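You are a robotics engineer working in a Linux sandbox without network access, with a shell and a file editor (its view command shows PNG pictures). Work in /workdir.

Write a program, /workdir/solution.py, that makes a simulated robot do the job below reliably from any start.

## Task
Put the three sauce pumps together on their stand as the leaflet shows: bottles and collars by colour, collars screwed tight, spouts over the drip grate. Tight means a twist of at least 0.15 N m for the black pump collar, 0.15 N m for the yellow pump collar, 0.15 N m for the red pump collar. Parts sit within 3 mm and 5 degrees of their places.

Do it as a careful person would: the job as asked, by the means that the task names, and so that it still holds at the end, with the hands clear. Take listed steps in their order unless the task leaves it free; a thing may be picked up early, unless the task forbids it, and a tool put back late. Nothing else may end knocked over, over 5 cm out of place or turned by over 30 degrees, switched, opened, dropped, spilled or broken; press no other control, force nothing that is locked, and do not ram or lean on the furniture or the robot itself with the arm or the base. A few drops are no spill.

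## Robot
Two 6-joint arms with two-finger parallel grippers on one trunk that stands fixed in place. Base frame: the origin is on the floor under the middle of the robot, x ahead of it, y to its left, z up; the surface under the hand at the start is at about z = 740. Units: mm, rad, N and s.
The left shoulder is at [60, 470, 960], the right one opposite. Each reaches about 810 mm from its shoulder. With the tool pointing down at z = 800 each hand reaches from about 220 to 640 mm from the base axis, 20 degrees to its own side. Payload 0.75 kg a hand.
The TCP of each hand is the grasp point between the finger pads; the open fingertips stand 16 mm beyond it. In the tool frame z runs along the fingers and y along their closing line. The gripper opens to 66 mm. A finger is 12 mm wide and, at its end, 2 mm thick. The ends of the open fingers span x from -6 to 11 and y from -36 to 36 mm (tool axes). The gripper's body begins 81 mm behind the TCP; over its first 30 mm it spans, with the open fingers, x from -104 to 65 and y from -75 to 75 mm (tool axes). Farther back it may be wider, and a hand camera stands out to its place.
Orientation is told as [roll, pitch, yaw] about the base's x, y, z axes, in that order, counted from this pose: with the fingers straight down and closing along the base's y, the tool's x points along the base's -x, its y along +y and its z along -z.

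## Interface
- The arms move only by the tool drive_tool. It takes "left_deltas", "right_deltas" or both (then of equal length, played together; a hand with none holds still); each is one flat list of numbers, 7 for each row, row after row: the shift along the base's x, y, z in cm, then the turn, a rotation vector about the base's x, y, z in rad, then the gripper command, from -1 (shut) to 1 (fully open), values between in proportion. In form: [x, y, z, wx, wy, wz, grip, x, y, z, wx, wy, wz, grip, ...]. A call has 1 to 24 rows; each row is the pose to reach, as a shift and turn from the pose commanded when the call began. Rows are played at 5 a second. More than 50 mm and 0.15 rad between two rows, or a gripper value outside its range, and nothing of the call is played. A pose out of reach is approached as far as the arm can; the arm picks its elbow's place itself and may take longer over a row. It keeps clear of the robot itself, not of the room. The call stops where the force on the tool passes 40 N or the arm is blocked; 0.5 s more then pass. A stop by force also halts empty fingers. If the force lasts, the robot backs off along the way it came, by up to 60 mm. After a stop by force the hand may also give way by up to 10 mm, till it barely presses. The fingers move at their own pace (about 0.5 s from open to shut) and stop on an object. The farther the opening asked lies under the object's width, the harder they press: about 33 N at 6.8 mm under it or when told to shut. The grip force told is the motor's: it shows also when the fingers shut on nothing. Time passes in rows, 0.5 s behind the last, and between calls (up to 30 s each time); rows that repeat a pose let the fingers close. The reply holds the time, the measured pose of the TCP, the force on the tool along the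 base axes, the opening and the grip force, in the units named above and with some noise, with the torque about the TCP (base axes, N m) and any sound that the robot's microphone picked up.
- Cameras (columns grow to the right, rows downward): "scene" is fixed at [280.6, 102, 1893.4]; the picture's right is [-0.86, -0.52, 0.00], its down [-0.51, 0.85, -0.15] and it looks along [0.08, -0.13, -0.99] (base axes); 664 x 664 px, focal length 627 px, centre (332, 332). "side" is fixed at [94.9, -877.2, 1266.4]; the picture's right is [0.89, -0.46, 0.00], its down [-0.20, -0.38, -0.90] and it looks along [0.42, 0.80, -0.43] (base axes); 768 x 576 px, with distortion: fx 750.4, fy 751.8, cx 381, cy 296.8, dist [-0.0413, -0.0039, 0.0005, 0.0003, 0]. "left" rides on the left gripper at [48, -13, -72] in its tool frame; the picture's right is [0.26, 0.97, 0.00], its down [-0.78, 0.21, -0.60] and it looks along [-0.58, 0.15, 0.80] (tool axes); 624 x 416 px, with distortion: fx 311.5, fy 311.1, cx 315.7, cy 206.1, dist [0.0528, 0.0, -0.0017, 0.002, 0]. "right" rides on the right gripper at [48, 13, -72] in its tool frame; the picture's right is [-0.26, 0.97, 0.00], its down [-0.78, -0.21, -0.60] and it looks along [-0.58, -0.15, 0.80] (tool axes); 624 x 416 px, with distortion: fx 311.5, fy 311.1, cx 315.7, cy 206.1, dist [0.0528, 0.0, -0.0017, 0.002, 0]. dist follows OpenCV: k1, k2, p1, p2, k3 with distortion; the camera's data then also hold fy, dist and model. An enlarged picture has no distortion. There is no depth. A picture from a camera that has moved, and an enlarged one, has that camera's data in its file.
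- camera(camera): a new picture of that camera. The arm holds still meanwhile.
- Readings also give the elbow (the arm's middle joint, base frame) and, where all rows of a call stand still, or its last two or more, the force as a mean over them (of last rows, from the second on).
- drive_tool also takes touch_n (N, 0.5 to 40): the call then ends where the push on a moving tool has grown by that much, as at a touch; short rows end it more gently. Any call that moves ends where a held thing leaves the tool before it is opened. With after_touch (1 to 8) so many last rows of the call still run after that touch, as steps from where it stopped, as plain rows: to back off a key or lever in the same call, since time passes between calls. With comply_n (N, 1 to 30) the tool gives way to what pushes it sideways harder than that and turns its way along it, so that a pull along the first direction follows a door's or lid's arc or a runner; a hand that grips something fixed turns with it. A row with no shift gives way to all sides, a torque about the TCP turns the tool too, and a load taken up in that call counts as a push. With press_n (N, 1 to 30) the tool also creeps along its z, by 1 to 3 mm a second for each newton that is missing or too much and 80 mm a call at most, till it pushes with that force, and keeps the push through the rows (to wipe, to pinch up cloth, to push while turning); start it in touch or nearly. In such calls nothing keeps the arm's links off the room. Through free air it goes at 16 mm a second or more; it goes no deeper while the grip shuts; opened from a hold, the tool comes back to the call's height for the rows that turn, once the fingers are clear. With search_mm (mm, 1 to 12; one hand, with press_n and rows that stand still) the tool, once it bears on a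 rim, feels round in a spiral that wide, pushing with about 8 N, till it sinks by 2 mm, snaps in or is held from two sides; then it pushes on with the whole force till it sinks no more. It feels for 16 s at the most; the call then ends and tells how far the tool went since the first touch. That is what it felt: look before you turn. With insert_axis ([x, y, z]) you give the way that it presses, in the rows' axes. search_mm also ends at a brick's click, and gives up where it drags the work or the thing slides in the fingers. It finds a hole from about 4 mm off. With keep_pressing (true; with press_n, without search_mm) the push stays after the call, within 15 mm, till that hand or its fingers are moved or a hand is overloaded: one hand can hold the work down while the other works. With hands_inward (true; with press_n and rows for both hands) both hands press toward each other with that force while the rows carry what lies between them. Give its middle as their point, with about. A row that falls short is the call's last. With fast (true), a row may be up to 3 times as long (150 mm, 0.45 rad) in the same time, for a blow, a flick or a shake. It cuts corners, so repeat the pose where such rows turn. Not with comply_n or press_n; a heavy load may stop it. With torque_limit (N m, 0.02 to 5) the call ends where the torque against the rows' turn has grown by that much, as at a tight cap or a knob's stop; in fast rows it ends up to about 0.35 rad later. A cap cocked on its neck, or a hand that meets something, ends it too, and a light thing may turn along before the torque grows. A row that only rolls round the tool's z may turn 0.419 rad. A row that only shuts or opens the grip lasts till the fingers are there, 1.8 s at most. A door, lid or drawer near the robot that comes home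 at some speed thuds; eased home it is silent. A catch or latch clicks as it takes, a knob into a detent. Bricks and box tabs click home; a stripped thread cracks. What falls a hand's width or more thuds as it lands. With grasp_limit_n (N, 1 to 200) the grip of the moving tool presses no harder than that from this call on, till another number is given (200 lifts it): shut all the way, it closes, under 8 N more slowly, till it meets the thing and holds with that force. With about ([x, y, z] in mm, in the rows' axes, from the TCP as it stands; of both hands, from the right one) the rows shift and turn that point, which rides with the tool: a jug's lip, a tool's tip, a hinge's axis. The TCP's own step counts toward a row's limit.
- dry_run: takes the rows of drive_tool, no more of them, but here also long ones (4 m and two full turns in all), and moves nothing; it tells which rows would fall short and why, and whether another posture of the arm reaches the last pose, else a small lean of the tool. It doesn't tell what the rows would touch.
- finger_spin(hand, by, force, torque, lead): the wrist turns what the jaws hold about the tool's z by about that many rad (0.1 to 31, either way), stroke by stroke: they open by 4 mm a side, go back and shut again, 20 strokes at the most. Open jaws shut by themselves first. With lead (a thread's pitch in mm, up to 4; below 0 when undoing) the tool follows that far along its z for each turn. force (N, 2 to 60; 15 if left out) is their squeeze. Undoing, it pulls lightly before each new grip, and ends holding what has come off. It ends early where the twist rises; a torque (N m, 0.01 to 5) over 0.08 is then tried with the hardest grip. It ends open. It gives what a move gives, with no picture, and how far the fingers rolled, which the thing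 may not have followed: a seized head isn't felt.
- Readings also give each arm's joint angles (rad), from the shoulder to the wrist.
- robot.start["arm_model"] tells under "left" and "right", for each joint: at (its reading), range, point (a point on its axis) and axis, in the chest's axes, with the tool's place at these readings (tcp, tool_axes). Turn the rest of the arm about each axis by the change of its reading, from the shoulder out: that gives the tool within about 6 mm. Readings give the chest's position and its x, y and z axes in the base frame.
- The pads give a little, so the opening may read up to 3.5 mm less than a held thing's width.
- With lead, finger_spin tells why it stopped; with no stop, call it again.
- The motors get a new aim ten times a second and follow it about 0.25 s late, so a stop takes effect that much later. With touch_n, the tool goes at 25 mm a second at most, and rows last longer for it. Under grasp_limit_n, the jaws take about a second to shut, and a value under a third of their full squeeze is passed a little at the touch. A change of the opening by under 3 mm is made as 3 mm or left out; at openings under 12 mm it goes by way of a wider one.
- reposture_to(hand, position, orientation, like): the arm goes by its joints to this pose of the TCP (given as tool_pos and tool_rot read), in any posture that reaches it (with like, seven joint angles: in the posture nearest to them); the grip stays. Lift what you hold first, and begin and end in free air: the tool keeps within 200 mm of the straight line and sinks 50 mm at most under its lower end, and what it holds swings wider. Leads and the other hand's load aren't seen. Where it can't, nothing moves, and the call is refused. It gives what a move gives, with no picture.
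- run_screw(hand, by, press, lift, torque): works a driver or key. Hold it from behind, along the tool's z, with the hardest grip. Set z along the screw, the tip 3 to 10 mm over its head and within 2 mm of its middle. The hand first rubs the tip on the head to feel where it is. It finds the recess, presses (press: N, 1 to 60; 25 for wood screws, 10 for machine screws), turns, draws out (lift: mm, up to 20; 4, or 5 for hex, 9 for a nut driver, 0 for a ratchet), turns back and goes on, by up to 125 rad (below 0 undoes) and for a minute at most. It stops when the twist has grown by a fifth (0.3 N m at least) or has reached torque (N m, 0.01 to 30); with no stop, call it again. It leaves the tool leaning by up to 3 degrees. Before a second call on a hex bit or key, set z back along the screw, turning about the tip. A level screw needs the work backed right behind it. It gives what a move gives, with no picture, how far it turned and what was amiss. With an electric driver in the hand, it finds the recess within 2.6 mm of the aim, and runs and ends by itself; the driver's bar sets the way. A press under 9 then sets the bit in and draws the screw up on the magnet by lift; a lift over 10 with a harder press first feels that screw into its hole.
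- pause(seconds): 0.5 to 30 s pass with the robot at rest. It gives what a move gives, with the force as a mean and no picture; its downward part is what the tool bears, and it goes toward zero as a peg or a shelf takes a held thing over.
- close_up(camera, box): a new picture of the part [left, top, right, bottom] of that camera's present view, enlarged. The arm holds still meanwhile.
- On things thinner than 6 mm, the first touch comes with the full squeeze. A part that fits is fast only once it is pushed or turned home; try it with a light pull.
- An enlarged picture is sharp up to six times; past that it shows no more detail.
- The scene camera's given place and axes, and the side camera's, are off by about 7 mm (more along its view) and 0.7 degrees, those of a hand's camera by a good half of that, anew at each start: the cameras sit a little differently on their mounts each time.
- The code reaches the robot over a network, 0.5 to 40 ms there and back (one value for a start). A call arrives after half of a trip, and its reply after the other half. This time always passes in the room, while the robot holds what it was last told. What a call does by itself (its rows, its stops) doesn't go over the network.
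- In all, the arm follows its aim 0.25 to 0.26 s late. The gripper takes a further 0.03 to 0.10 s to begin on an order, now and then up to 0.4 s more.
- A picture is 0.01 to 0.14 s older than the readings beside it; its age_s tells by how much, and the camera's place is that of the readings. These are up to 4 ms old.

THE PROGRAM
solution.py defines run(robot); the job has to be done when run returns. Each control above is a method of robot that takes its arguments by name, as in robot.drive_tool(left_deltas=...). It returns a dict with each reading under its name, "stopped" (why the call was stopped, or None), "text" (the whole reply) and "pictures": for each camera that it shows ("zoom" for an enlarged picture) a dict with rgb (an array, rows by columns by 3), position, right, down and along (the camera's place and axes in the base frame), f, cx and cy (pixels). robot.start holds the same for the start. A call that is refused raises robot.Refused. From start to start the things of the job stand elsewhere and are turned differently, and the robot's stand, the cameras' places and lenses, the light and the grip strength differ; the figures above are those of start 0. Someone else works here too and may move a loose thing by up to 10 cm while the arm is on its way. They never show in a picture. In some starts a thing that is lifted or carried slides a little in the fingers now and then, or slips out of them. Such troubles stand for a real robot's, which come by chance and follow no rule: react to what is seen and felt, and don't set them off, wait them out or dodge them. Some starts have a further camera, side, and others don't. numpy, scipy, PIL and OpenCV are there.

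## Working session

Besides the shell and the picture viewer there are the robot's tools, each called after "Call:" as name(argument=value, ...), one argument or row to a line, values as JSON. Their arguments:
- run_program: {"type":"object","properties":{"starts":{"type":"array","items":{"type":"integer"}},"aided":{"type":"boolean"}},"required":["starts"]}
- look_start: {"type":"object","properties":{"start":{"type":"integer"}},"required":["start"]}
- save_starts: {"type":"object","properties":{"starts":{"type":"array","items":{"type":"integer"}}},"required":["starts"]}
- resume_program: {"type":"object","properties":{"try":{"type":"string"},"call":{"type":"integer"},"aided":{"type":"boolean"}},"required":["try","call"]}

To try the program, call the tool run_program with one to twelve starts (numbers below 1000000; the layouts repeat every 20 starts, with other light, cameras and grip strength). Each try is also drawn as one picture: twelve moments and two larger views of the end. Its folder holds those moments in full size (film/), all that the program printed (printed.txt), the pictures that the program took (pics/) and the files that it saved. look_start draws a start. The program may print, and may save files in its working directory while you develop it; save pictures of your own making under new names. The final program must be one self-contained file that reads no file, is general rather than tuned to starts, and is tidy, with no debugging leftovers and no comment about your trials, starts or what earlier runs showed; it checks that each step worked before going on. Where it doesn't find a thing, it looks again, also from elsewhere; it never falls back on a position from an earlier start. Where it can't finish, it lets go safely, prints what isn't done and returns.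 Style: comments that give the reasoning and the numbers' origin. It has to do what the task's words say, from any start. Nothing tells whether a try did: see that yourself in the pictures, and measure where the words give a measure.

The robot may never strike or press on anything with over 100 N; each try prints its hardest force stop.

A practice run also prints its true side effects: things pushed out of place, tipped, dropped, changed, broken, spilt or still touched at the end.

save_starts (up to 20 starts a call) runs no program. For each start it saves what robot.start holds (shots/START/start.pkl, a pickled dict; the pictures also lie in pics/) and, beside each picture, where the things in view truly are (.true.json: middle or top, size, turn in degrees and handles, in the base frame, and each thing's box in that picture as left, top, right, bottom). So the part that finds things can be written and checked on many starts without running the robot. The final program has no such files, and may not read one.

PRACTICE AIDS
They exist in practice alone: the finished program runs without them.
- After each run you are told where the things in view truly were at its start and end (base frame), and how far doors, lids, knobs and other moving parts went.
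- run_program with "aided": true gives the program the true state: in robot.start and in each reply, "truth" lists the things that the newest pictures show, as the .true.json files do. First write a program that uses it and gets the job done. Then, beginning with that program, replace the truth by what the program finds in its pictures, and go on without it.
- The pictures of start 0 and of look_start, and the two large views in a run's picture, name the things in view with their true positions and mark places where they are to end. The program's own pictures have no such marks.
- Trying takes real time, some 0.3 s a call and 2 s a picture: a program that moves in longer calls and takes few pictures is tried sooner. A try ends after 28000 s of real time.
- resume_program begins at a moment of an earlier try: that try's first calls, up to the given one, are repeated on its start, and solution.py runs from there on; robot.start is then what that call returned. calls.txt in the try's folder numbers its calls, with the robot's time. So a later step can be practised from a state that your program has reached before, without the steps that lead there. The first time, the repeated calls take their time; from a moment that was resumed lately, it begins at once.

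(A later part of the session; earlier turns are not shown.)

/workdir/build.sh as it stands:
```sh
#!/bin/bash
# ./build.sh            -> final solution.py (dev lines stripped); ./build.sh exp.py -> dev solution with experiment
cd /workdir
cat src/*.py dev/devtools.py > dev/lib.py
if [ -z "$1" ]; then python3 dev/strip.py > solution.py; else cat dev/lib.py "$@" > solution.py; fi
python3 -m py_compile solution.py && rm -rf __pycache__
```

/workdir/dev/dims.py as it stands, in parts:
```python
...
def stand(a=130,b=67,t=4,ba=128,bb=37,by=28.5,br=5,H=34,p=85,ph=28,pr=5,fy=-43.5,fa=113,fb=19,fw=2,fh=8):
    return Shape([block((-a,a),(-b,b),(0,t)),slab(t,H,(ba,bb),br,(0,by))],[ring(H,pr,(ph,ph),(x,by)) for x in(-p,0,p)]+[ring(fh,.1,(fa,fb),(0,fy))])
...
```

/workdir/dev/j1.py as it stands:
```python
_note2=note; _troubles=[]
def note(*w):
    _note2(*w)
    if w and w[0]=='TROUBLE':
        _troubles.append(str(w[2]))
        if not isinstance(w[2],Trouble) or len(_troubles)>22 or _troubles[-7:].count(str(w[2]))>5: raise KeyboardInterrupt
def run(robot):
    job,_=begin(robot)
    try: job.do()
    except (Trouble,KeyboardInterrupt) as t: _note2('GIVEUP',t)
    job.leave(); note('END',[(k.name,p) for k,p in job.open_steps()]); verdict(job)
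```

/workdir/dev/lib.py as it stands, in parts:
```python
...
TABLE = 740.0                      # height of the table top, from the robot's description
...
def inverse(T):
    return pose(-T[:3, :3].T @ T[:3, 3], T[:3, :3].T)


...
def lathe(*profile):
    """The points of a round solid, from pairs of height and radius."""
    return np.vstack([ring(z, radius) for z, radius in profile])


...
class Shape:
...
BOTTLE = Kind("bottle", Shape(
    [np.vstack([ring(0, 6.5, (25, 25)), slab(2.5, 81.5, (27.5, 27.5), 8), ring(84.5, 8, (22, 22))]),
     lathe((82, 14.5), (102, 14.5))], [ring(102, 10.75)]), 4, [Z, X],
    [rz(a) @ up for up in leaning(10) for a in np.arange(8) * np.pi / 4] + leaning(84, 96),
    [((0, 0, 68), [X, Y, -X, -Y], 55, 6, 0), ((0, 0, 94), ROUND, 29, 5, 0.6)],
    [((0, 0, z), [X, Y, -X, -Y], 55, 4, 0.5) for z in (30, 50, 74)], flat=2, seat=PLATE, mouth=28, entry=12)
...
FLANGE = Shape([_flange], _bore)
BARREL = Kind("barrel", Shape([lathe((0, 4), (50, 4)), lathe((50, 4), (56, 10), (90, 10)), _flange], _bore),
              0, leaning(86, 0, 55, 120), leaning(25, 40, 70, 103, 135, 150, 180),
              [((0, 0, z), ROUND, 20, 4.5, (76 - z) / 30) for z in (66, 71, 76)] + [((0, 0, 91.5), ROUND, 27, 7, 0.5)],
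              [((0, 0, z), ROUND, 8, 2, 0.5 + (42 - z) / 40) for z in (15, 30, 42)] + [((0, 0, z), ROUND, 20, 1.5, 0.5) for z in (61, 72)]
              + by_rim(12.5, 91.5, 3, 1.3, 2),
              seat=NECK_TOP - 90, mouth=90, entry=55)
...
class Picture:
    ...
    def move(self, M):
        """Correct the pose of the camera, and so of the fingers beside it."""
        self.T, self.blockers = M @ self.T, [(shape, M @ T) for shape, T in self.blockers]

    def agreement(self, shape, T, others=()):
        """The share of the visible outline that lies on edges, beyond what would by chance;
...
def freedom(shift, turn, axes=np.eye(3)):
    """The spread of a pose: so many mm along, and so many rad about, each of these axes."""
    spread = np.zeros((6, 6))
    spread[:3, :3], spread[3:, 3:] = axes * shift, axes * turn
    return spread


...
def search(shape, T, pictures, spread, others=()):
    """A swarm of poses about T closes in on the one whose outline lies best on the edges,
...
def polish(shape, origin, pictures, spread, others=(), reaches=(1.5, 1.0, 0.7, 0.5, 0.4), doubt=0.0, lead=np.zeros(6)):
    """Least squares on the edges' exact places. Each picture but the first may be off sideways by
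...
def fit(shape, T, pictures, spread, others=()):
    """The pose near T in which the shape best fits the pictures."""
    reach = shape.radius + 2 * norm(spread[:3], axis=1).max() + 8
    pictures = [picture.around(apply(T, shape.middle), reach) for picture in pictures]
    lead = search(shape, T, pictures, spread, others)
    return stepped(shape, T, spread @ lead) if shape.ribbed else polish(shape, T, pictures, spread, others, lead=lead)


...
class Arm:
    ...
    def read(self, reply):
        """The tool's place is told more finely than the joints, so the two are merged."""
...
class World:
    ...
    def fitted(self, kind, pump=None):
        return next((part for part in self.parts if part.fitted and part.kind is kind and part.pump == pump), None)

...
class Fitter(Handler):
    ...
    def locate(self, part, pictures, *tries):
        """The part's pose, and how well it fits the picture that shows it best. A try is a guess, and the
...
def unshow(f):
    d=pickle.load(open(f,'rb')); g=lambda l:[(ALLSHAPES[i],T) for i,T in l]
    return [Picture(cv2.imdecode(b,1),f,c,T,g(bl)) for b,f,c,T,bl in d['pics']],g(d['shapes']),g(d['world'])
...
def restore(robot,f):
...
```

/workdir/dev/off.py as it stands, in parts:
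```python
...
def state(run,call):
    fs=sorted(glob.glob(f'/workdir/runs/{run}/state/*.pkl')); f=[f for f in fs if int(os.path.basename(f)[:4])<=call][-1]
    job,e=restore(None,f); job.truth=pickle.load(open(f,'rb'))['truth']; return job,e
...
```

```bash
cd /workdir; r=runs/054_start124; grep -a -n -E "CHECKPOINT|register|rub|down|check|turn" $r/log.txt | awk '/barrel-/{p=1} p' | cut -c1-200 | head -120; ls $r/show | tail -40
```

```text
241:[441 t571 c108] CHECKPOINT barrel-black 441
247:[453 t616 c116] recheck spring 0.79 [ 0.1  -0.78  0.45  0.98  0.4  -0.  ]
251:[463 t627 c116]   register left black bottle 0.69 [-0.93  0.81  1.06] [-0.37 -0.86  0.07]
252:[463 t627 c116]   register left barrel 0.45 [ 0.2  -0.18 -0.02] [0. 0. 0.]
254:[463 t627 c116] CHECKPOINT above 463
255:[464 t627 c116]   register left black bottle 0.65 [-0.2  -0.15 -0.32] [ 0.01 -0.03  0.01]
256:[464 t627 c116]   register left barrel 0.46 [ 0.16 -0.26  0.01] [0. 0. 0.]
258:[468 t636 c117]   register right black bottle 0.69 [ 0.63 -0.21  0.03] [0.33 0.03 0.3 ]
259:[468 t636 c117]   register right barrel 0.5 [-0.07  0.29  0.05] [-0. -0. -0.]
262:[471 t638 c117]   register left black bottle 0.63 [ 0.27  0.19 -0.26] [ 0.03 -0.09  0.01]
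263:[471 t638 c117]   register left barrel 0.47 [ 0.32 -0.27  0.03] [ 0.  0. -0.]
264:[472 t638 c117]   register right black bottle 0.61 [ 0.31 -0.29 -0.09] [0.02 0.02 0.01]
265:[472 t638 c117]   register right barrel 0.47 [-0.12  0.22  0.03] [-0. -0. -0.]
268:[483 t646 c118]   down 0.2 [(0.5, -0.0, 12.3, 0), (-0.5, 0.8, 8.7, -1), (-0.0, -0.3, 6.5, -1), (0.1, -0.2, 3.6, 0), (-0.2, -0.1, 2.2, 0), (0.3, -0.4, 0.5, 0), (-0.2, 0.1, -1.2, 0), (0.2, -0.2, -2.
269:[484 t646 c118]   register left black bottle 0.62 [-0.84  0.66 -0.09] [-0.13 -0.29  0.07]
270:[484 t646 c118]   register left barrel 0.59 [ 0.62 -0.33  0.04] [ 0.  0. -0.]
271:[485 t646 c118]   register right black bottle 0.63 [-0.48 -0.46  0.16] [ 0.05 -0.01  0.01]
272:[485 t646 c118]   register right barrel 0.48 [-0.21  0.76  0.17] [-0. -0. -0.]
276:[485 t646 c118] CHECKPOINT in 485
277:[489 t650 c118]   register left black bottle 0.6 [ 0.59  0.07 -0.13] [-0.13  0.27  0.13]
278:[489 t650 c118]   register left barrel 0.58 [-0.4  -0.12 -0.07] [ 0. -0. -0.]
279:[490 t650 c119]   register right black bottle 0.62 [ 0.38 -0.47 -0.28] [ 0.02 -0.02  0.02]
280:[490 t650 c119]   register right barrel 0.49 [0.11 0.63 0.14] [-0. -0.  0.]
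282:[490 t650 c119] check spring 0.26 [-0.33 -1.19 16.41 -6.23 -2.04 -0.06] TRUE [([-85.2, 28.1, 89.0], -91.0, 0)]
284:[495 t663 c119]   register left black bottle 0.84 [0.02 0.27 2.82] [-0.47 -1.19  0.18]
285:[495 t663 c119]   register left barrel 0.25 [ 0.22  0.3  -0.02] [-0.  0.  0.]
288:[495 t663 c119] CHECKPOINT spring-black 495
294:[503 t690 c125] recheck black collar 0.77 [ 0.21 -1.01  1.46 -0.98  0.37  0.04]
298:[514 t701 c125]   register left black bottle 0.49 [-1.75  0.13 -0.56] [-0.09 -0.83  0.13]
300:[514 t701 c125] CHECKPOINT above 514
301:[515 t701 c125]   register left black bottle 0.5 [-0.42 -0.35 -0.41] [-0.01 -0.03  0.01]
302:[518 t709 c126]   register right black bottle 0.73 [ 0.25 -0.85 -0.46] [ 0.31 -0.16  0.32]
305:[522 t712 c126]   register left black bottle 0.6 [2.13 0.01 0.5 ] [-0.11  0.27 -0.13]
306:[523 t712 c126]   register right black bottle 0.7 [ 0.11 -0.15  0.08] [0.01 0.01 0.  ]
309:[534 t721 c126]   down 2.9 [(-0.1, 1.6, 10.2, 0), (-1.9, 1.1, 6.0, -1), (-1.0, -0.8, 4.7, 0), (0.4, -0.1, 3.2, 0), (-0.4, 0.0, 1.0, 0), (0.0, -0.2, 0.9, 0), (0.9, -0.1, 0.1, 0), (0.4, 0.1, -1.7, 0
310:[534 t721 c126] CHECKPOINT in 534
311:[538 t724 c126]   register left black bottle 0.68 [ 0.78 -0.05 -0.88] [-0.33  0.38  0.15]
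312:[539 t724 c127]   register right black bottle 0.69 [ 0.81  0.12 -0.05] [ 0.04 -0.02  0.05]
314:[539 t724 c127] check black collar 0.65 [ 0.13 -0.11  6.19  0.81 -0.68  0.  ] TRUE [([-85.2, 28.1, 115.0], -105.0, 0)]
317:[545 t738 c127]   register left black bottle 0.72 [ 0.88 -2.23 -0.53] [0.04 0.07 0.11]
319:[545 t738 c127] check collar 0.54 [ 0.83 -0.44  7.95 -1.98 -0.85 79.55] TRUE [([-85.2, 28.1, 115.0], -105.0, 0)]
320:[554 t748 c127]    turn False -1.31 0.04 [0.01] 36.2 False
321:[555 t751 c127]    turn False -0.01 0.05 [0.01] 36.2 False
322:[556 t753 c127]    turn False 1.29 0.05 [0.01] 36.2 False
323:[557 t756 c127]    turn False 2.59 0.08 [0.01] 36.2 False
324:[560 t759 c127]   register left black bottle 0.71 [0.22 0.2  0.29] [-0.16  0.24  0.11]
326:[560 t759 c127] check collar 0.55 [ 0.9  -0.1   5.29 -2.25 -2.46 79.57] TRUE [([-85.2, 28.1, 112.0], -43.0, 0)]
327:[572 t773 c128]    turn False -1.31 0.02 [0.01] 36.0 False
328:[573 t776 c128]    turn False -0.01 0.02 [0.01] 36.0 False
329:[574 t778 c128]    turn False 1.29 0.01 [0.01] 36.0 False
330:[575 t781 c128]    turn False 2.59 0.05 [0.01] 36.0 False
332:[579 t784 c128]   register left black bottle 0.7 [-0.14  0.04 -0.1 ] [-0.    0.01  0.01]
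334:[579 t784 c128] check collar 0.55 [ 0.91 -0.12  2.95 -2.35 -2.09 79.56] TRUE [([-85.2, 28.1, 110.0], -343.0, 0)]
335:[592 t799 c128]    turn False -1.3 0.05 [0.] 36.2 False
336:[593 t802 c128]    turn False -0.29 -0.13 [0.] 36.5 True
337:[594 t803 c128]    turn True -0.23 0.26 [0.04] 36.5 False
338:[595 t804 c128]    turn True -0.11 0.1 [0.02] 36.0 False
339:[596 t805 c128]    turn False 0.12 -0.25 [0.] 34.5 True
340:[597 t807 c128]    turn True 0.19 0.1 [0.03] 33.5 False
344:[621 t832 c135]   register left black bottle 0.73 [-0.14 -0.7   0.12] [0.13 0.19 0.21]
346:[621 t832 c135] check collar 0.55 [ 0.93 -0.54  2.14 -1.76 -0.55 79.56] TRUE [([-85.2, 28.1, 109.0], -114.0, 0)]
347:[631 t841 c135]    turn False -2.43 -0.12 [0.] 36.2 True
348:[632 t842 c135]    turn True -2.37 0.4 [0.04] 36.2 False
350:[636 t846 c135]   register left black bottle 0.78 [-0.12  0.04  0.66] [-0.09  0.2   0.66]
352:[636 t846 c135] check collar 0.57 [ 0.88 -0.81  2.8  -1.56  0.58 79.56] TRUE [([-85.2, 28.1, 109.0], -117.0, 0)]
353:[636 t846 c135] CHECKPOINT collar-black 636
359:[643 t874 c146] recheck head 0.53 [ 0.2   0.05  1.12 -0.71  0.97 -0.74]
363:[653 t892 c147]   register left black bottle 0.66 [-0.61  2.1  -0.63] [-0.19 -0.42  0.3 ]
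364:[653 t892 c147]   register left black collar 0.38 [-0.13  0.2  -0.04] [-0. -0. -0.]
366:[653 t892 c147] CHECKPOINT above 653
367:[654 t892 c147]   register left black bottle 0.65 [-0.01 -0.08  0.02] [ 0.   -0.01  0.02]
368:[654 t892 c147]   register left black collar 0.44 [-0.08  0.35 -0.06] [-0. -0. -0.]
369:[657 t903 c147]   register right black bottle 0.5 [-7.02  2.91  1.96] [-1.31 -1.53 -0.02]
370:[657 t903 c147]   register right black collar 0.3 [ 0.3  -0.38  0.02] [ 0. -0. -0.]
373:[662 t907 c148]   register left black bottle 0.69 [-0.09 -0.46  0.1 ] [ 0.02 -0.02  0.11]
374:[662 t907 c148]   register left black collar 0.37 [-0.08  0.27 -0.04] [-0. -0. -0.]
375:[663 t907 c148]   register right black bottle 0.55 [-0.1   0.06  0.28] [-0.02 -0.05 -0.  ]
376:[663 t907 c148]   register right black collar 0.34 [ 0.35 -0.37  0.03] [ 0. -0. -0.]
379:[672 t914 c148]   down 20.3 [(0.7, -1.6, 11.1, -1), (-0.6, -0.5, 7.7, 1), (-0.7, 0.4, 3.9, 0), (-0.2, 0.3, 4.1, 0), (-0.2, 0.2, 2.6, 0), (-0.1, -0.0, 2.6, 2), (0.7, -1.5, 2.5, 3), (0.9, -1.4, 2.4,
380:[673 t914 c148]   register left black bottle 0.69 [-0.24 -0.26  0.14] [-0.02 -0.07  0.  ]
381:[673 t914 c149]   register left black collar 0.28 [-0.01  0.06 -0.02] [-0. -0. -0.]
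382:[674 t914 c149]   register right black bottle 0.54 [-0.4   0.22 -0.05] [-0.03 -0.06 -0.  ]
383:[674 t914 c149]   register right black collar 0.28 [ 0.35 -0.36  0.04] [ 0. -0.  0.]
387:[687 t928 c149]   rub 1.6 [-1.94  0.71 -0.  ]
388:[688 t928 c149]   register left black bottle 0.44 [-1.2   2.09 -0.64] [-0.11 -0.14 -0.04]
389:[688 t928 c149]   register left black collar 0.18 [-0.18  0.36 -0.04] [-0. -0.  0.]
390:[689 t928 c149]   register right black bottle 0.47 [-0.78  1.25 -1.41] [-0.02  0.02  0.03]
391:[689 t928 c149]   register right black collar 0.37 [-0.05 -0.38 -0.06] [ 0. -0. -0.]
395:[689 t928 c150] CHECKPOINT in 689
396:[693 t932 c150]   register left black bottle 0.57 [ 1.9   0.72 -0.52] [-0.03  0.11 -0.01]
397:[693 t932 c150]   register left black collar 0.4 [ 0.02 -0.7   0.11] [ 0. -0. -0.]
398:[694 t932 c150]   register right black bottle 0.53 [0.09 0.11 0.63] [-0.01 -0.02 -0.02]
399:[694 t932 c150]   register right black collar 0.16 [ 0.08 -0.12  0.01] [-0. -0.  0.]
401:[694 t932 c150] check head 0.6 [ 0.28  2.52  1.25  0.61 -2.37  2.13] TRUE [([-59.2, 44.0, 129.0], -238.0, 3)]
403:[697 t943 c151] check head spout 0.61 -121.0 TRUE [([-59.2, 44.0, 129.0], -238.0, 3)]
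405:[701 t951 c151]   register left black bottle 0.63 [-0.74 -3.12  0.89] [-0.75  0.03 -0.1 ]
406:[701 t951 c151]   register left black collar 0.43 [-0.57 -0.37 -0.  ] [ 0. -0. -0.]
409:[716 t972 c152] check head spout 0.66 -2.9 TRUE [([-85.1, -1.9, 128.0], 1.0, 5)]
410:[719 t980 c152]   register left black bottle 0.74 [1.54 1.74 0.85] [-0.02  0.09  0.14]
411:[719 t980 c152]   register left black collar 0.32 [ 0.26 -0.13 -0.  ] [ 0.  0. -0.]
414:[731 t998 c153] check head spout 0.68 0.0 TRUE [([-86.1, -2.0, 128.0], -1.0, 4)]
415:[731 t998 c153] CHECKPOINT head-black 731
418:[736 t1007 c153]   register left black bottle 0.71 [-0.37  0.35  0.54] [ 0.08 -0.03 -0.04]
419:[736 t1007 c154]   register left black collar 0.3 [ 0.11 -0.14 -0.  ] [ 0.  0. -0.]
422:[755 t1023 c154]   register left black bottle 0.77 [ 0.22 -1.3   0.16] [ 0.06  0.01 -0.03]
423:[755 t1023 c154]   register left black collar 0.34 [ 0.18 -0.16 -0.  ] [-0.  0.  0.]
427:[774 t1040 c154]   register left black bottle 0.68 [-0.35  1.49 -0.45] [-0.02 -0.   -0.  ]
428:[774 t1040 c154]   register left black collar 0.3 [ 0.28  0.02 -0.  ] [ 0.  0. -0.]
431:[794 t1058 c155]   register left black bottle 0.72 [-0.14 -0.83  0.57] [0.01 0.02 0.  ]
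432:[794 t1058 c155]   register left black collar 0.3 [ 0.23 -0.24  0.  ] [0. 0. 0.]
435:[816 t1082 c156] check head spout 0.64 -9.0 TRUE [([-81.0, -2.7, 128.0], -352.0, 5)]
0579_locate.jpg
0579_locate.pkl
0621_locate.jpg
0621_locate.pkl
0636_locate.jpg
0636_locate.pkl
0641_look.jpg
0641_look.pkl
0643_recheck.jpg
0643_recheck.pkl
0657_locate.jpg
0657_locate.pkl
0663_locate.jpg
0663_locate.pkl
0674_locate.jpg
0674_locate.pkl
0689_locate.jpg
0689_locate.pkl
0694_locate.jpg
0694_locate.pkl
0697_spout.jpg
0697_spout.pkl
0701_locate.jpg
0701_locate.pkl
0716_spout.jpg
0716_spout.pkl
0719_locate.jpg
0719_locate.pkl
0731_spout.jpg
0731_spout.pkl
0736_locate.jpg
0736_locate.pkl
0755_locate.jpg
0755_locate.pkl
0774_locate.jpg
0774_locate.pkl
0794_locate.jpg
0794_locate.pkl
0816_spout.jpg
0816_spout.pkl
```

```bash
cd /workdir; cat src/c_vision.py | sed -n 1,260p
```

```text
# ---------------------------------------------------------------------------
# Pictures, and fitting shapes to their edges
# ---------------------------------------------------------------------------

BINS = 8  # edges are told apart by their direction, in steps of 22.5 degrees
PROBES = np.array([[0.3, 0.6, 0.85, 1.35], [0.2, 0.3, 0.5, -1.0]])  # sizes of a coil's outline, and what stripes count there

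# By brightness, green over red and blue over green, each 1 for the table. The bounds lie
# between the values that the things show in light and in shade.
TINTS = {"yellow": lambda r, gr, bg: (bg < 0.38) & (gr > 0.62),
         "red": lambda r, gr, bg: gr < 0.47,
         "black": lambda r, gr, bg: (r < 0.42) & (gr > 0.83) & (bg > 0.75),
         "dull": lambda r, gr, bg: (r < 0.85) & (gr > 0.83) & (bg > 0.75),  # black that mirrors the lamp
         "wood": lambda r, gr, bg: (gr > 0.6) & (gr < 0.87) & (bg > 0.45) & (bg < 0.9),
         "grey": lambda r, gr, bg: (r > 0.3) & (gr > 0.87) & (bg > 0.82),
         "any": lambda r, gr, bg: r > 0}


class Picture:
    """A picture without distortion, and the pose of its camera (x right, y down, z along)."""

    def __init__(self, rgb, focal, centre, T, blockers=()):
        self.rgb, self.focal, self.centre, self.T = rgb, focal, np.asarray(centre, float), T
        self.size = np.array(rgb.shape[1::-1])
        self.blockers = list(blockers)  # shapes and poses of the grippers when it was taken
        self.known = []                 # shapes and poses whose own edges are accounted for,
        self.covered = []               # and those that account for all edges within them
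        self.white = None               # the table's colour as this camera shows it
        self.stripes = {}               # by scale, where it shows fine stripes

    @classmethod
    def of(cls, shot, T, blockers=()):
        # The robot counts from the corner of the first pixel, the arrays from its middle.
        return cls(np.ascontiguousarray(shot["rgb"], np.uint8), shot["f"], [shot["cx"] - 0.5, shot["cy"] - 0.5], T, blockers)

    @property
    def eye(self):
        return self.T[:3, 3]

    def pixels(self, points):
        p = (np.asarray(points) - self.eye) @ self.T[:3, :3]
        return p[..., :2] / np.maximum(p[..., 2:], 1e-3) * self.focal + self.centre

    def rays(self, pixels):
        d = (np.asarray(pixels, float) - self.centre) / self.focal
        return np.concatenate([d, np.ones_like(d[..., :1])], -1) @ self.T[:3, :3].T

    def on_plane(self, pixels, point, normal=Z):
        d = self.rays(pixels)
        return self.eye + d * ((point - self.eye) @ normal / (d @ normal))[..., None]

    def scale(self, point):
        """Pixels per mm at that point."""
        return self.focal / max((point - self.eye) @ self.T[:3, 2], 1.0)

    def inside(self, pixels, border=0):
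        return np.all((pixels >= border) & (pixels <= self.size - 1 - border), -1)

    def box(self, point=None, half=None):
        """The box for an enlargement about a point. Past six times it would show nothing more."""
        if point is None:
            return [0, 0, *self.size.tolist()]
        reach = np.clip(half * self.scale(point) / self.size[1], 1 / 12, 1 / 2) * self.size
        middle = np.clip(self.pixels(point) + 0.5, reach, self.size - reach)
        return np.r_[middle - reach, middle + reach].tolist()

    def around(self, point, half):
        """The part that shows half (mm) to all sides of a point."""
        corners = self.pixels(point + half * unit(block((-1, 0, 1), (-1, 0, 1), (-1, 0, 1))) @ self.T[:3, :3].T)
        low = np.clip(corners.min(0), 0, self.size - 16).astype(int)
        high = np.clip(corners.max(0), low + 16, self.size).astype(int)
        part = Picture(self.rgb[low[1]:high[1], low[0]:high[0]], self.focal, self.centre - low, self.T, self.blockers)
        part.known, part.covered, part.white = self.known, self.covered, self.white
        return part

    def tinted(self, tint, pixels):
        """Whether these pixels have that tint, judged by their ratios to the table's colour."""
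        at = np.clip(pixels + 0.5, 0, self.size - 1).astype(int)
        r, g, b = np.moveaxis((self.soft[at[..., 1], at[..., 0]] + 4) / self.white, -1, 0)
        return TINTS[tint](r, g / r, b / g)

    def soft(self):
        return cv2.GaussianBlur(self.rgb.astype(np.float32), (0, 0), 1.0)

    def edges(self):
        """Strength (in units of the grain) and direction of the steepest change of colour.
        The logarithm makes edges in shadow count as much as those in the light, and taking
        off the surroundings' mean leaves out soft shadows and the wood's figure."""
        level = np.log(self.soft + 25)
        gx, gy = cv2.Sobel(level, -1, 1, 0, scale=1 / 8), cv2.Sobel(level, -1, 0, 1, scale=1 / 8)
        xx, yy, xy = (cv2.transform(a * b, np.full((1, 3), 1 / 3)) for a, b in ((gx, gx), (gy, gy), (gx, gy)))
        strength = np.sqrt((xx + yy) / 2 + np.hypot((xx - yy) / 2, xy))
        grain = 1.4 * np.percentile(strength[::3, ::3], 25) + 0.001
        strength = np.maximum(strength - 0.7 * cv2.GaussianBlur(strength, (0, 0), 2.5), 0) / grain
        return strength, np.arctan2(2 * xy, xx - yy) / 2

    def nearest(self):
        """For each direction, how many quarter pixels it is to the next such edge."""
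        strength, turn = self.edges
        parts = [np.int16(np.minimum(strength, 200) * 100 * f(turn)) for f in (np.cos, np.sin)]
        thin = cv2.Canny(*parts, 130, 260, L2gradient=True) > 0
        for shape, T in self.known:
            middle = apply(T, shape.middle)
            if self.inside(self.pixels(middle), -shape.radius * self.scale(middle)):
                points, normals = self.outline(shape, T, count=int(25 * shape.radius))
                wide = 1.3 * self.scale(middle)
                u, v = np.clip(self.pixels(points)[:, None, None] + 0.5 + normals[:, None, None] * np.arange(-wide, wide, 0.7)[:, None]
                               + normals[:, None, None, ::-1] * [1, -1] * np.linspace(-wide, wide, 5)[:, None, None],
                               0, self.size - 1).astype(int).T
                along = np.abs(np.cos(turn[v, u]) * normals[:, 0] + np.sin(turn[v, u]) * normals[:, 1]) > 0.9
                thin[v[along], u[along]] = False
        cover = np.zeros(thin.shape, np.uint8)
        for shape, T in self.covered:
            for hull in shape.hulls:
                rim = cv2.convexHull(np.int32(self.pixels(apply(T, hull.points)) + 0.5))
                cv2.polylines(cv2.fillConvexPoly(cover, rim, 1), [rim], True, 1, int(2 * self.scale(T[:3, 3])) + 1)
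        thin &= cover == 0
        lower = np.floor(turn * (BINS / np.pi)).astype(np.int8) % BINS
        return np.array([cv2.convertScaleAbs(cv2.distanceTransform(
            np.uint8(~(thin & ((lower == k) | (lower == (k - 1) % BINS)))), cv2.DIST_L2, 3), alpha=4) for k in range(BINS)])

    def striped(self, point):
        """From 0 to 1, where there are stripes as fine as a coil's at that distance: closing them
        over and opening them up, both by the coil's pitch of 3 mm, give different pictures."""
        pitch = int(3 * self.scale(point)) | 1
        if pitch not in self.stripes:
            level = cv2.GaussianBlur(np.log(self.rgb.astype(np.float32) + 25), (0, 0), max(pitch / 20, 0.6))
            disc = cv2.getStructuringElement(cv2.MORPH_ELLIPSE, (pitch, pitch))
            depth = (cv2.morphologyEx(level, cv2.MORPH_CLOSE, disc) - cv2.morphologyEx(level, cv2.MORPH_OPEN, disc)).mean(2)
            grain = np.median(depth[::3, ::3])
            self.stripes[pitch] = cv2.GaussianBlur(np.clip((depth - 1.5 * grain) / (0.06 + grain), 0, 1), (0, 0), pitch / 5)
        return self.stripes[pitch]

    def at(self, layer, points):
        u, v = np.moveaxis(np.clip(self.pixels(points) + 0.5, 0, self.size - 1).astype(int), -1, 0)
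        return layer[v, u]

    def visible(self, shape, T, others, count):
        """Those of so many edge points (base frame) that show, and the edges' normals in the picture."""
        points, along = shape.outline(apply(inverse(T), self.eye), count)
        points, along = apply(T, points), along @ T[:3, :3].T
        seen = self.inside(self.pixels(points), 3)
        seen[seen] = ~hidden(points[seen], self.eye, [*self.blockers, *others])
        points, along = points[seen], along[seen]
        return points, unit(self.pixels(points + 0.1 * along) - self.pixels(points))[:, ::-1] * [1, -1]

    def outline(self, shape, T, others=(), count=240):
        """The same, with more points where little of the shape shows."""
        points, normals = self.visible(shape, T, others, count)
        if 0 < len(points) < 0.35 * count:
            return self.visible(shape, T, others, int(count * min(0.45 * count / len(points), 5)))
        return points, normals

    def move(self, M):
        """Correct the pose of the camera, and so of the fingers beside it."""
        self.T, self.blockers = M @ self.T, [(shape, M @ T) for shape, T in self.blockers]

    def agreement(self, shape, T, others=()):
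        """The share of the visible outline that lies on edges, beyond what would by chance;
        for a coil, how much more striped it is within than around."""
        points, normals = self.outline(shape, T, others, 300)
        middle = apply(T, shape.middle)
        if len(points) < 50:
            return 0.0
        if shape.ribbed:
            return self.at(self.striped(middle), middle + (points - middle) * PROBES[0, :, None, None]).mean(1) @ PROBES[1]
        scale = self.scale(middle)
        aside = np.array([0, -3.5, -2, 2, 3.5])[:, None, None] * max(scale, 2)
        at = np.clip(self.pixels(points) + aside * normals + 0.5, 0, self.size - 1).astype(int)
        near = self.nearest[direction_bins(normals), at[..., 1], at[..., 0]] / 4
        on = np.exp(-0.5 * (near / np.hypot(1.1, 0.3 * scale)) ** 2).mean(1)
        return on[0] - 0.6 * on[1:].mean()

    def evidence(self, shape, T, others=()):
        """The agreement, weighted so that of two poses the one that explains more edges wins."""
        length = len(self.visible(shape, T, others, 300)[0]) / 300 * shape.showing(apply(inverse(T), self.eye))[-1]
        return self.agreement(shape, T, others) * min(length / shape.radius / (5 if shape.ribbed else 9), 1.5) ** 0.4

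    def offsets(self, pixels, normals, reach):
        """How far along each normal the most telling edge within reach lies, and how clear it is."""
        steps = np.arange(-np.ceil(reach) - 2, np.ceil(reach) + 3)
        at = (pixels[:, None] + normals[:, None] * steps[:, None]).astype(np.float32)
        sideways = (normals[:, None, ::-1] * [1.5, -1.5]).astype(np.float32)
        colours = sum(cv2.remap(self.soft, at + k * sideways, None, cv2.INTER_LINEAR, borderMode=cv2.BORDER_REPLICATE)
                      for k in (-1, 0, 1))
        change = norm(colours[:, 2:] - colours[:, :-2], axis=-1)
        strength, turn = (cv2.remap(layer, at[:, 2:-2], None, cv2.INTER_NEAREST) for layer in self.edges)
        agree = np.abs(np.cos(turn) * normals[:, :1] + np.sin(turn) * normals[:, 1:]) > 0.88
        tops = (change[:, 1:-1] >= change[:, 2:]) & (change[:, 1:-1] > change[:, :-2]) & agree & (strength > 0.7)
        clear = tops * strength / (strength + 1.5)
        exact = steps[2:-2] + peak(change[:, :-2], change[:, 1:-1], change[:, 2:])
        best = np.arange(len(pixels)), (clear * np.exp(-2 * np.minimum((exact / reach) ** 2, 20))).argmax(1)
        return np.where(clear[best] > 0, exact[best], 0), clear[best]


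def hidden(points, eye, others):
    """Which points these shapes hide from the eye, with a margin for their own uncertainty."""
    sight, behind = unit(points - eye), np.zeros(len(points), bool)
    for shape, T in others:
        near = ~behind & (norm(np.cross(sight, apply(T, shape.middle) - eye), axis=1) < shape.radius)
        if near.any():
            back = inverse(T)
            behind[near] = shape.hides(apply(back, eye), apply(back, points[near] - 2 * sight[near]), 0.5)
    return behind


def peak(before, at, after):
    """Where a parabola through three neighbouring values has its top."""
    return 0.5 * (before - after) / np.minimum(before - 2 * at + after, -1e-9)


def told_pose(shot):
    """The camera's pose as the robot tells it."""
    u, _, vt = np.linalg.svd(np.column_stack([shot["right"], shot["down"], shot["along"]]))
    return pose(shot["position"], u @ vt)


def freedom(shift, turn, axes=np.eye(3)):
    """The spread of a pose: so many mm along, and so many rad about, each of these axes."""
    spread = np.zeros((6, 6))
    spread[:3, :3], spread[3:, 3:] = axes * shift, axes * turn
    return spread


def looseness(kind, T, shift, swing, most=0.2):
    """The spread of a thing's pose: so many mm of shift, and about each of its axes a turn that
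    moves its far corners by swing (mm). A round thing's turn about its own axis does not show."""
    spread = freedom(shift, 0)
    spread[3:, 3:] = T[:3, :3] * np.minimum(swing / kind.shape.levers, most) * [1, 1, bool(kind.symmetry)]
    return spread


def stepped(shape, T, step):
    """T shifted, and turned about the shape's middle."""
    middle, R = apply(T, shape.middle), rotation(step[3:])
    return pose(middle + step[:3] + R @ (T[:3, 3] - middle), R @ T[:3, :3])


def direction_bins(normals):
    return np.round(np.arctan2(normals[:, 1], normals[:, 0]) * (BINS / np.pi)).astype(int) % BINS


def search(shape, T, pictures, spread, others=()):
    """A swarm of poses about T closes in on the one whose outline lies best on the edges,
    while the distance at which an edge still counts shrinks. It is given in units of the spread."""
    chance = np.random.default_rng(1)
    middle = apply(T, shape.middle)
    width = max(norm(spread[:3], axis=1).max(), 0.6 * (norm(T[:3, :3].T @ spread[3:], axis=1) * shape.levers).max())
    swarm, lead = chance.normal(size=(700, 6)), np.zeros(6)
    swarm[0] = 0
    for generation, slack in enumerate(np.geomspace(max(width / 3, 0.8), 0.5, 9)):
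        if generation % 3 == 0:
            best = stepped(shape, T, spread @ lead)
            views = [(picture, *picture.outline(shape, best, others, 110)) for picture in pictures]
            unturn = T @ inverse(best)
```

```bash
cd /workdir; sed -n 260,403p src/c_vision.py; ./build.sh dev/j1.py; head -c 1500 dev/t4.py; nproc
```

```text
            unturn = T @ inverse(best)
        steps = swarm @ spread.T
        turns = Rotation.from_rotvec(steps[:, 3:]).as_matrix()
        total, counted = 0, 1e-9
        for picture, points, normals in views:
            rim, middles = (apply(unturn, points) - middle) @ turns.transpose(0, 2, 1), middle + steps[:, None, :3]
            if shape.ribbed:
                total = total + sum(3 * weight * picture.at(picture.striped(middle), middles + size * rim[:, ::3]).sum(1)
                                    for size, weight in PROBES.T)
            else:
                at = np.clip(picture.pixels(middles + rim) + 0.5, 0, picture.size - 1).astype(int)
                worth = np.exp(-0.5 * (np.arange(256) / 4 / min(np.hypot(slack * picture.scale(middle), 0.8), 25)) ** 2)
                total = total + worth[picture.nearest[direction_bins(normals), at[..., 1], at[..., 0]]].sum(1)
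            counted += len(points)
        leaders = swarm[np.argsort(0.004 * (swarm**2).sum(1) - total / counted)[:30]]
        lead = leaders[0]
        a, b, c = leaders[np.int_(30 * chance.random((3, 260)) ** 1.5)]
        swarm = np.vstack([leaders, a + 0.6 * (b - c) * chance.random((260, 1))
                           + chance.normal(size=(260, 6)) * chance.random((260, 1)) * 2 * slack / width])
    return lead


def polish(shape, origin, pictures, spread, others=(), reaches=(1.5, 1.0, 0.7, 0.5, 0.4), doubt=0.0, lead=np.zeros(6)):
    """Least squares on the edges' exact places. Each picture but the first may be off sideways by
    about doubt (mm), and is moved to agree."""
    T, x = stepped(shape, origin, spread @ lead), np.r_[lead, np.zeros(2 * len(pictures))]
    for reach in reaches:
        middle = apply(T, shape.middle)
        normal, right = np.eye(len(x)), -x
        for k, picture in enumerate(pictures):
            points, normals = picture.outline(shape, T, others, 400)
            if len(points) < 12:
                continue
            scale = picture.scale(middle)
            pixels, window = picture.pixels(points), np.hypot(reach * scale, 1.5)
            offsets, clear = picture.offsets(pixels, normals, window)
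            slope = np.column_stack([((picture.pixels(points + 0.01 * d) - pixels) * normals).sum(1) for d in np.eye(3)]) * 100
            J = np.zeros((len(points), len(x)))
            J[:, :6] = np.hstack([slope, np.cross(points - middle, slope)]) @ spread
            J[:, 6 + 2 * k:8 + 2 * k] = -doubt * (k > 0) * slope @ picture.T[:3, :2]
            close = 1 / (1 + (2 * offsets / window) ** 2) ** 2
            # Neighbouring points err together: a picture counts as 30 independent ones,
            # each good to a third of a pixel and to the shape's own blur.
            weight = clear * close * (30 / 400) / (0.33**2 + (shape.blur * scale) ** 2)
            normal, right = normal + J.T @ (J * weight[:, None]), right + J.T @ (weight * offsets)
        step = np.linalg.solve(normal, right)
        x = x + step
        T = stepped(shape, origin, spread @ x[:6])
        for picture, off in zip(pictures, step[6:].reshape(-1, 2)):
            picture.move(pose(picture.T[:3, :2] @ off * doubt))
    return T


def fit(shape, T, pictures, spread, others=()):
    """The pose near T in which the shape best fits the pictures."""
    reach = shape.radius + 2 * norm(spread[:3], axis=1).max() + 8
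    pictures = [picture.around(apply(T, shape.middle), reach) for picture in pictures]
    lead = search(shape, T, pictures, spread, others)
    return stepped(shape, T, spread @ lead) if shape.ribbed else polish(shape, T, pictures, spread, others, lead=lead)


def matched(kind, guess, pictures, spread, others):
    """The pose of a loose thing near a guess, and how well it fits close pictures; the worst of
    them counts most. A coil is found by its stripes, and then exactly by its edges."""
    shapes, T = [kind.shape] * kind.shape.ribbed + [kind.landmark], guess
    for k, shape in enumerate(shapes):
        T = fit(shape, T, pictures, spread * 0.4**k, others)
    scores = [np.mean([picture.evidence(shape, T, others) for shape in shapes]) for picture in pictures]
    return (np.mean(scores) + min(scores)) / 2, T


def from_above(pictures, low, high, scale):
    """What pictures from one eye show of a rectangle of the table, as one picture looking
    straight down, in which a flat thing has the same size everywhere."""
    eye, size = pictures[0].eye, np.int_(np.subtract(high, low)[::-1] * scale)
    view = Picture(np.zeros((size[1], size[0], 3), np.uint8), scale * (eye[2] - TABLE), scale * (high - eye[:2])[::-1],
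                   pose(eye, frame(-Z, -Y)), pictures[0].blockers)
    for picture in pictures:
        corners = np.float32([[0, 0], [1, 0], [1, 1], [0, 1]]) * picture.size * 0.2 + picture.size * 0.4
        H = cv2.getPerspectiveTransform(np.float32(corners), np.float32(view.pixels(eye + picture.rays(corners))))
        shrink = picture.scale(np.r_[np.add(low, high) / 2, TABLE]) / scale
        source = cv2.GaussianBlur(picture.rgb, (0, 0), 0.4 * shrink) if shrink > 1.5 else picture.rgb
        covered = cv2.warpPerspective(np.ones(source.shape[:2], np.uint8), H, size, flags=cv2.INTER_NEAREST) > 0
        view.rgb[covered] = cv2.warpPerspective(source, H, size, flags=cv2.INTER_CUBIC, borderMode=cv2.BORDER_REPLICATE)[covered]
    colours = view.rgb[::5, ::5].reshape(-1, 3)
    view.white = np.median(colours[colours[:, 2] >= np.percentile(colours[colours[:, 0] > 0, 2], 65)], 0) + 4.0
    return view


def resting(kind, up, at, step, all_round=False):
    """The kind's poses on the table with its middle at a place, turned in steps of this angle
    (all round, or until they look the same again)."""
    R = frame(up, Y if abs(unit(up)[1]) < 0.9 else X).T
    middle = np.r_[at, TABLE - ((kind.shape.corners - kind.shape.middle) @ R[2]).min()]
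    period = 2 * np.pi / (kind.symmetry or 1e9) if abs(R[2, 2]) > 0.999 and not all_round else 2 * np.pi
    return [pose(middle - rz(yaw) @ R @ kind.shape.middle, rz(yaw) @ R)
            for yaw in np.linspace(0, period, 1 + int(period / step), endpoint=False)]


def spot(view, kind, tint, rests, at, half, count):
    """For each rest, the likeliest poses of a kind within half (mm) of a place in a view from
    above, with their scores: its outline is slid over the edges in steps of 2 mm."""
    centre = np.r_[at, TABLE]
    scale = view.scale(centre)
    cells, spare = int(half / 2), int(kind.shape.radius * 0.65) + 6
    grid = np.arange(-cells - spare, cells + spare + 1) * 2.0
    part = view.around(centre, grid[-1])
    u, v = np.clip(np.int_(part.pixels(centre)[:, None] + grid * scale + 0.5), 0, part.size[:, None] - 1)
    worth = np.uint8(250 * np.exp(-0.5 * (np.arange(256) / 4 / scale / 1.6) ** 2))
    # In a tangle of edges anything fits, so part of what fits by chance is taken off.
    maps = [np.int16(m) - 0.6 * cv2.GaussianBlur(m, (0, 0), 3.5) for m in worth[part.nearest[:, v[:, None], u]]]
    off_colour = ~part.tinted(tint, np.stack(np.meshgrid(u, v), -1))
    if off_colour.mean() > 0.999:
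        return []
    if kind.shape.ribbed:
        maps = [250 * part.striped(centre)[v[:, None], u]]
    windows = np.lib.stride_tricks.sliding_window_view(np.int16([*maps, off_colour]), (2 * cells + 1,) * 2, (1, 2))
    origin, found = view.pixels(centre), []

    def cells_of(pixels):
        return np.clip(np.round((pixels - origin) / scale / 2).astype(int) + spare, 0, 2 * spare).T[::-1]

    for rest in rests:
        poses = resting(kind, rest, at, 4.5 / kind.shape.radius)
        best, which = np.full(windows.shape[-2:], -1.0), np.zeros(windows.shape[-2:], int)
        for k, T in enumerate(poses):
            points, along = kind.shape.outline(apply(inverse(T), view.eye), 64 if kind.shape.radius < 100 else 110)
            pixels, ahead = view.pixels(apply(T, [points, points + 0.1 * along]))
            if kind.shape.ribbed:
                middle = view.pixels(apply(T, kind.shape.middle))
                score = sum(weight * windows[(0, *cells_of(middle + size * (pixels - middle)))].mean(0) for size, weight in PROBES.T) / 250
            else:
                bins = direction_bins((ahead - pixels)[:, ::-1] * [1, -1])
                score = windows[(bins, *cells_of(pixels))].sum(0, dtype=np.int16) / (250 * len(points))
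            if tint != "any":
                score -= 0.5 * windows[(BINS, *cells_of(view.pixels(apply(T, kind.shape.core))))].mean(0)
            which[score > best], best = k, np.maximum(best, score)
        rows, columns = np.nonzero(best == cv2.dilate(best, np.ones((7, 7))))
        for k in np.argsort(-best[rows, columns])[:count]:
            T = poses[which[rows[k], columns[k]]]
            middle = apply(T, kind.shape.middle)
            moved = view.on_plane(view.pixels(middle) + 2 * scale * (np.array([columns[k], rows[k]]) - cells), middle)
            found.append((best[rows[k], columns[k]], shifted(T, moved - middle)))
    return found
from off import *
import re
for f in sorted(glob.glob('/workdir/runs/05[23]_*/log.txt')):
    L=open(f).read().split('\n'); run=f.split('/')[-2]; o=[]
    for i,l in enumerate(L):
        if '  slid' in l:
            n=int(l[1:].split()[0]); v=np.array(re.search(r'slid \[(.*?)\]',l).group(1).split(),float)
            st=sorted(glob.glob(f'/workdir/runs/{run}/state/{n:04d}_in.pkl'))
            if not st: continue
            job,e=restore(None,st[0]); a=job.arms[e['arm']]; seat=e['seat']
            ahead=-seat[:3,0]*np.sign(seat[:3,0]@a.tool[:3,0]); side=np.cross(Z,ahead)
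            c=next((x for x in L[i:i+25] if '] check' in x),'')
            s=next((x for x in L[i:i+25] if '  seated' in x),'')
            o.append('%s %.1f/%.1f p%.0f ->%s'%(a.load.name[:3],-v[:3]@ahead,-v[:3]@side,a.pressing@ahead,s.split('seated')[-1]))
    print(run[-3:],' | '.join(o[:5]))
2
```

```bash
cd /workdir; cat dev/off.py | head -40; cat > dev/b1.py <<'E'
from off import *
import re,sys
NECK=Shape([lathe((84, 14.5), (102, 14.5))])
for run in sorted(glob.glob('/workdir/runs/054_*')):
    st=sorted(glob.glob(run+'/state/*'))
    n=lambda key:[int(os.path.basename(s)[:4]) for s in st if key in s][-1]
    nb,ns,nc=n('barrel-'),n('spring-'),n('collar-')
    job,_=restore(None,[s for s in st if 'spring-' in s][-1]); w=job.world
    bar=[p for p in w.parts if p.kind is BARREL and p.fitted][0]; bot=w.fitted(BOTTLE,bar.pump)
    out=[]
    for f in sorted(glob.glob(run+'/show/*locate.pkl')):
        k=int(os.path.basename(f)[:4])
        if k<nb or k>nc: continue
        pics,shapes,world=unshow(f)
        if len(pics)<2: continue
        part=shapes[0]
        if k>ns and part[1][2,3]<TABLE+108+6: break
        oth=[part] if k>nb else []
        if k==nb:
            for P in pics: P.blockers=[b for b in P.blockers]
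        for P in pics: P.blockers=[b for b in P.blockers if b[0] not in (BOTTLE.shape,BARREL.shape)]
        for P in pics:
            Tn=polish(NECK,bot.T,[P],freedom([1,1,0.5],0.0005),oth+[(FLANGE,bar.T)],(1.0,0.7,0.5,0.4,0.4))
            P.move(bot.T@inverse(Tn))
        Tf=fit(FLANGE,bar.T,pics,freedom([1.2,1.2,0.3],0.0005),oth)
        b=w.stand.T[:3,:3].T@(Tf-bar.T)[:3,3]
        sc=[P.agreement(FLANGE,Tf,oth) for P in pics]
        out.append('%s%d(%+.1f,%+.1f|%.1f)'%('B' if k==nb else 's' if k<=ns else 'C',k,b[0],b[1],min(sc)))
    L=open(run+'/log.txt').read()
    tl=[re.search(r"'p head', \[[^]]*\], (\d+)",l) for l in L.split('\n') if 'LEVER' in l]
    seg=L[L.index('CHECKPOINT spring-'):L.index('CHECKPOINT collar-')]
    print(run[-3:],' '.join(out),'rubs',seg.count('  rub'),'tilts',[t.group(1) for t in tl if t],flush=True)
E
cd dev; time python3 b1.py
```

```text
import sys,glob; sys.path.insert(0,'/workdir/dev')
from lib import *
import lib
lib.note=lambda *a:None
def state(run,call):
    fs=sorted(glob.glob(f'/workdir/runs/{run}/state/*.pkl')); f=[f for f in fs if int(os.path.basename(f)[:4])<=call][-1]
    job,e=restore(None,f); job.truth=pickle.load(open(f,'rb'))['truth']; return job,e
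def topview(job,extra=(),name='/workdir/pics/a.png',lo=(150,-650),hi=(900,700),s=1.0):
    im=np.full((int((hi[0]-lo[0])*s),int((hi[1]-lo[1])*s),3),255,np.uint8)
    for k,(sh,T) in enumerate([*job.world.shapes(),*extra]):
        for h in sh.hulls:
            p=apply(T,h.points); px=np.int32(np.c_[hi[1]-p[:,1],hi[0]-p[:,0]]*s)
            cv2.polylines(im,[cv2.convexHull(px)],True,(0,0,0) if k<len(job.world.shapes()) else (0,0,255))
    cv2.imwrite(name,im)
LAYOUTS=[f'050_start{40+k}' for k in range(10)]+[f'049_start{30+k}' for k in range(10)]
def truthname(t): return {'stand':'sauce stand','gutter':'drip gutter','grate':'drip grate','bottle':f'{t.colour} sauce bottle','collar':f'{t.colour} pump collar'}.get(t.kind.name,'pump '+t.kind.name)
def compare(job,truth):
    out=[]
    w=job.world; off=None
    for t in [w.stand,*w.parts]:
        c=[i for i in truth if i['name']==truthname(t)]
        if t.T is None: out.append((t.name,'lost')); continue
        if not c: continue
        i=min(c,key=lambda i:norm(np.subtract(i['centre'],t.middle)[:2])); d=np.subtract(i['centre'],t.middle); tilt=np.degrees(angle(t.T[:3,2],Z))
        if t.kind is SPRING: tilt=min(tilt,180-tilt); i=dict(i,tilt=min(i['tilt'],180-i['tilt']))
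        if norm(d[:2])>22 or abs(d[2])>7 or abs(tilt-i['tilt'])>14: out.append((t.name,np.round(d).tolist(),round(tilt),i['tilt'],round(float(t.score),2)))
    return out
LOOKS=[f'051_start{k}' for k in (60,61,62,65,67,69,73,74,75,77)]
def unpack(p):
    b,f,c,T,bl=p; return Picture(cv2.imdecode(b,1),f,c,T.copy(),[(ALLSHAPES[i],M) for i,M in bl])
def looks(run):
    job,_=state(run,999); d=pickle.load(open(f'/workdir/runs/{run}/looks.pkl','rb')); return job,d
def tile(ims,cols,size=(312,208),name='/workdir/pics/a.png'):
    ims=[cv2.resize(i if i.ndim==3 else np.dstack([i]*3),size,interpolation=cv2.INTER_AREA) for i in ims]
    while len(ims)%cols: ims.append(0*ims[0])
    cv2.imwrite(name,np.vstack([np.hstack(ims[k:k+cols]) for k in range(0,len(ims),cols)])[:,:,::-1])
120 B360(+0.2,-0.4|0.7) s381(-0.1,-0.4|0.7) s385(+0.4,-0.5|0.6) s398(+0.4,-0.5|0.5) s414(-0.5,+0.9|0.6) s419(+0.6,-0.4|0.4) C455(+0.9,-0.3|0.0) C460(+0.9,-0.4|0.0) rubs 1 tilts ['4', '4', '3', '4', '4']
121 B328(+1.4,-0.1|0.2) s350(-0.5,+0.4|0.3) s356(-0.3,-0.0|0.5) s363(-0.2,+0.2|0.4) s371(+0.2,+0.2|0.5) s379(+0.4,+0.1|0.7) s384(+0.4,+0.3|0.4) C413(+0.8,+0.3|0.6) C418(+0.4,+0.1|0.2) rubs 3 tilts ['3', '4', '3', '4', '4']
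124 B441(-0.8,+0.8|0.4) s468(+0.8,+0.1|0.5) s472(+0.8,+0.2|0.5) s485(+0.4,-0.3|0.5) s490(-0.2,-0.3|0.5) C518(+0.0,-1.0|0.4) C523(-0.4,+0.2|0.6) rubs 0 tilts ['4', '5', '6', '5', '5']
126 B426(+0.8,+0.6|0.5) s448(+0.9,+1.0|0.4) s453(+1.0,+1.1|0.3) s463(+0.6,+1.4|0.4) s471(+0.0,-1.0|0.5) s476(+1.9,+0.8|0.2) C505(+0.4,-0.4|0.5) C511(+1.2,+1.5|0.5) rubs 1 tilts ['3', '3', '3', '3', '3']
127 B349(+1.5,-0.3|0.2) s373(+0.1,+0.1|0.5) s377(+0.1,+0.3|0.5) s385(-0.1,+0.4|0.6) s389(-1.0,+0.1|0.5) s394(-0.4,-0.9|0.5) C423(-0.3,-1.0|0.3) C428(-0.1,-0.7|0.0) rubs 1 tilts ['5', '5', '4', '5', '4']
131 B345(+0.1,+1.1|0.3) s370(-0.4,-0.0|0.6) s375(-0.2,+0.2|0.7) s387(+0.2,-0.9|0.6) s392(+0.7,-0.7|0.4) C421(+0.1,-0.8|0.6) C427(+0.0,-0.7|0.4) rubs 1 tilts ['3', '5', '6', '6', '6']
132 B301(-0.1,-0.5|0.6) s323(-0.6,-0.2|0.6) s328(-0.9,+0.4|0.6) s336(-0.7,+0.4|0.5) s345(-0.8,+0.2|0.5) s354(+0.0,+1.0|0.3) s359(-0.1,+0.7|0.4) C385(+0.3,+0.6|0.5) C391(+0.2,+0.5|0.2) rubs 1 tilts ['3', '3', '3', '3']
133 B452(+0.6,+0.2|0.6) s474(+1.0,+0.8|0.2) s479(+1.2,+1.0|0.2) s492(-0.7,+0.1|0.7) s497(+0.0,+0.1|0.3) C523(+0.9,+0.5|0.0) C529(+0.3,+0.3|0.5) rubs 0 tilts ['5', '6', '5', '6', '6']
134 B335(-0.2,-0.4|0.4) s394(-1.3,+1.1|0.5) s399(-0.3,-0.3|0.7) s411(+0.6,-1.1|0.6) s416(+0.5,+0.2|0.4) C484(+1.3,-0.7|0.6) C487(+1.3,-0.9|0.6) rubs 1 tilts ['3', '3', '2', '3', '3']
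136 B410(+0.0,-0.0|0.6) s434(+0.4,+0.4|0.5) s440(+0.4,+0.5|0.6) s451(+0.2,+1.2|0.7) s456(-0.1,+0.8|0.5) C486(+0.0,-0.4|0.5) C494(+0.2,-0.0|0.6) rubs 2 tilts ['5', '5', '5', '5', '5']
138 B269(+0.8,-1.0|0.6) s295(+1.3,+0.8|0.3) s301(+0.5,+1.2|0.3) s311(-0.0,-0.9|0.4) s316(+0.9,+1.0|0.3) C367(-0.5,-0.2|0.6) C370(-0.3,-0.2|0.7) rubs 3 tilts ['1', '3', '3', '3', '2']
139 B327(+0.1,-0.4|0.5) s351(+1.1,-1.0|0.4) s357(+1.5,-1.0|0.3) s366(+2.0,-0.4|0.2) s371(-0.4,+0.3|0.7) C398(-0.7,+0.3|0.5) C401(-0.2,-0.9|0.0) rubs 1 tilts ['2', '2', '2', '2', '2']
real	0m20.132s
user	0m19.394s
sys	0m0.479s
```

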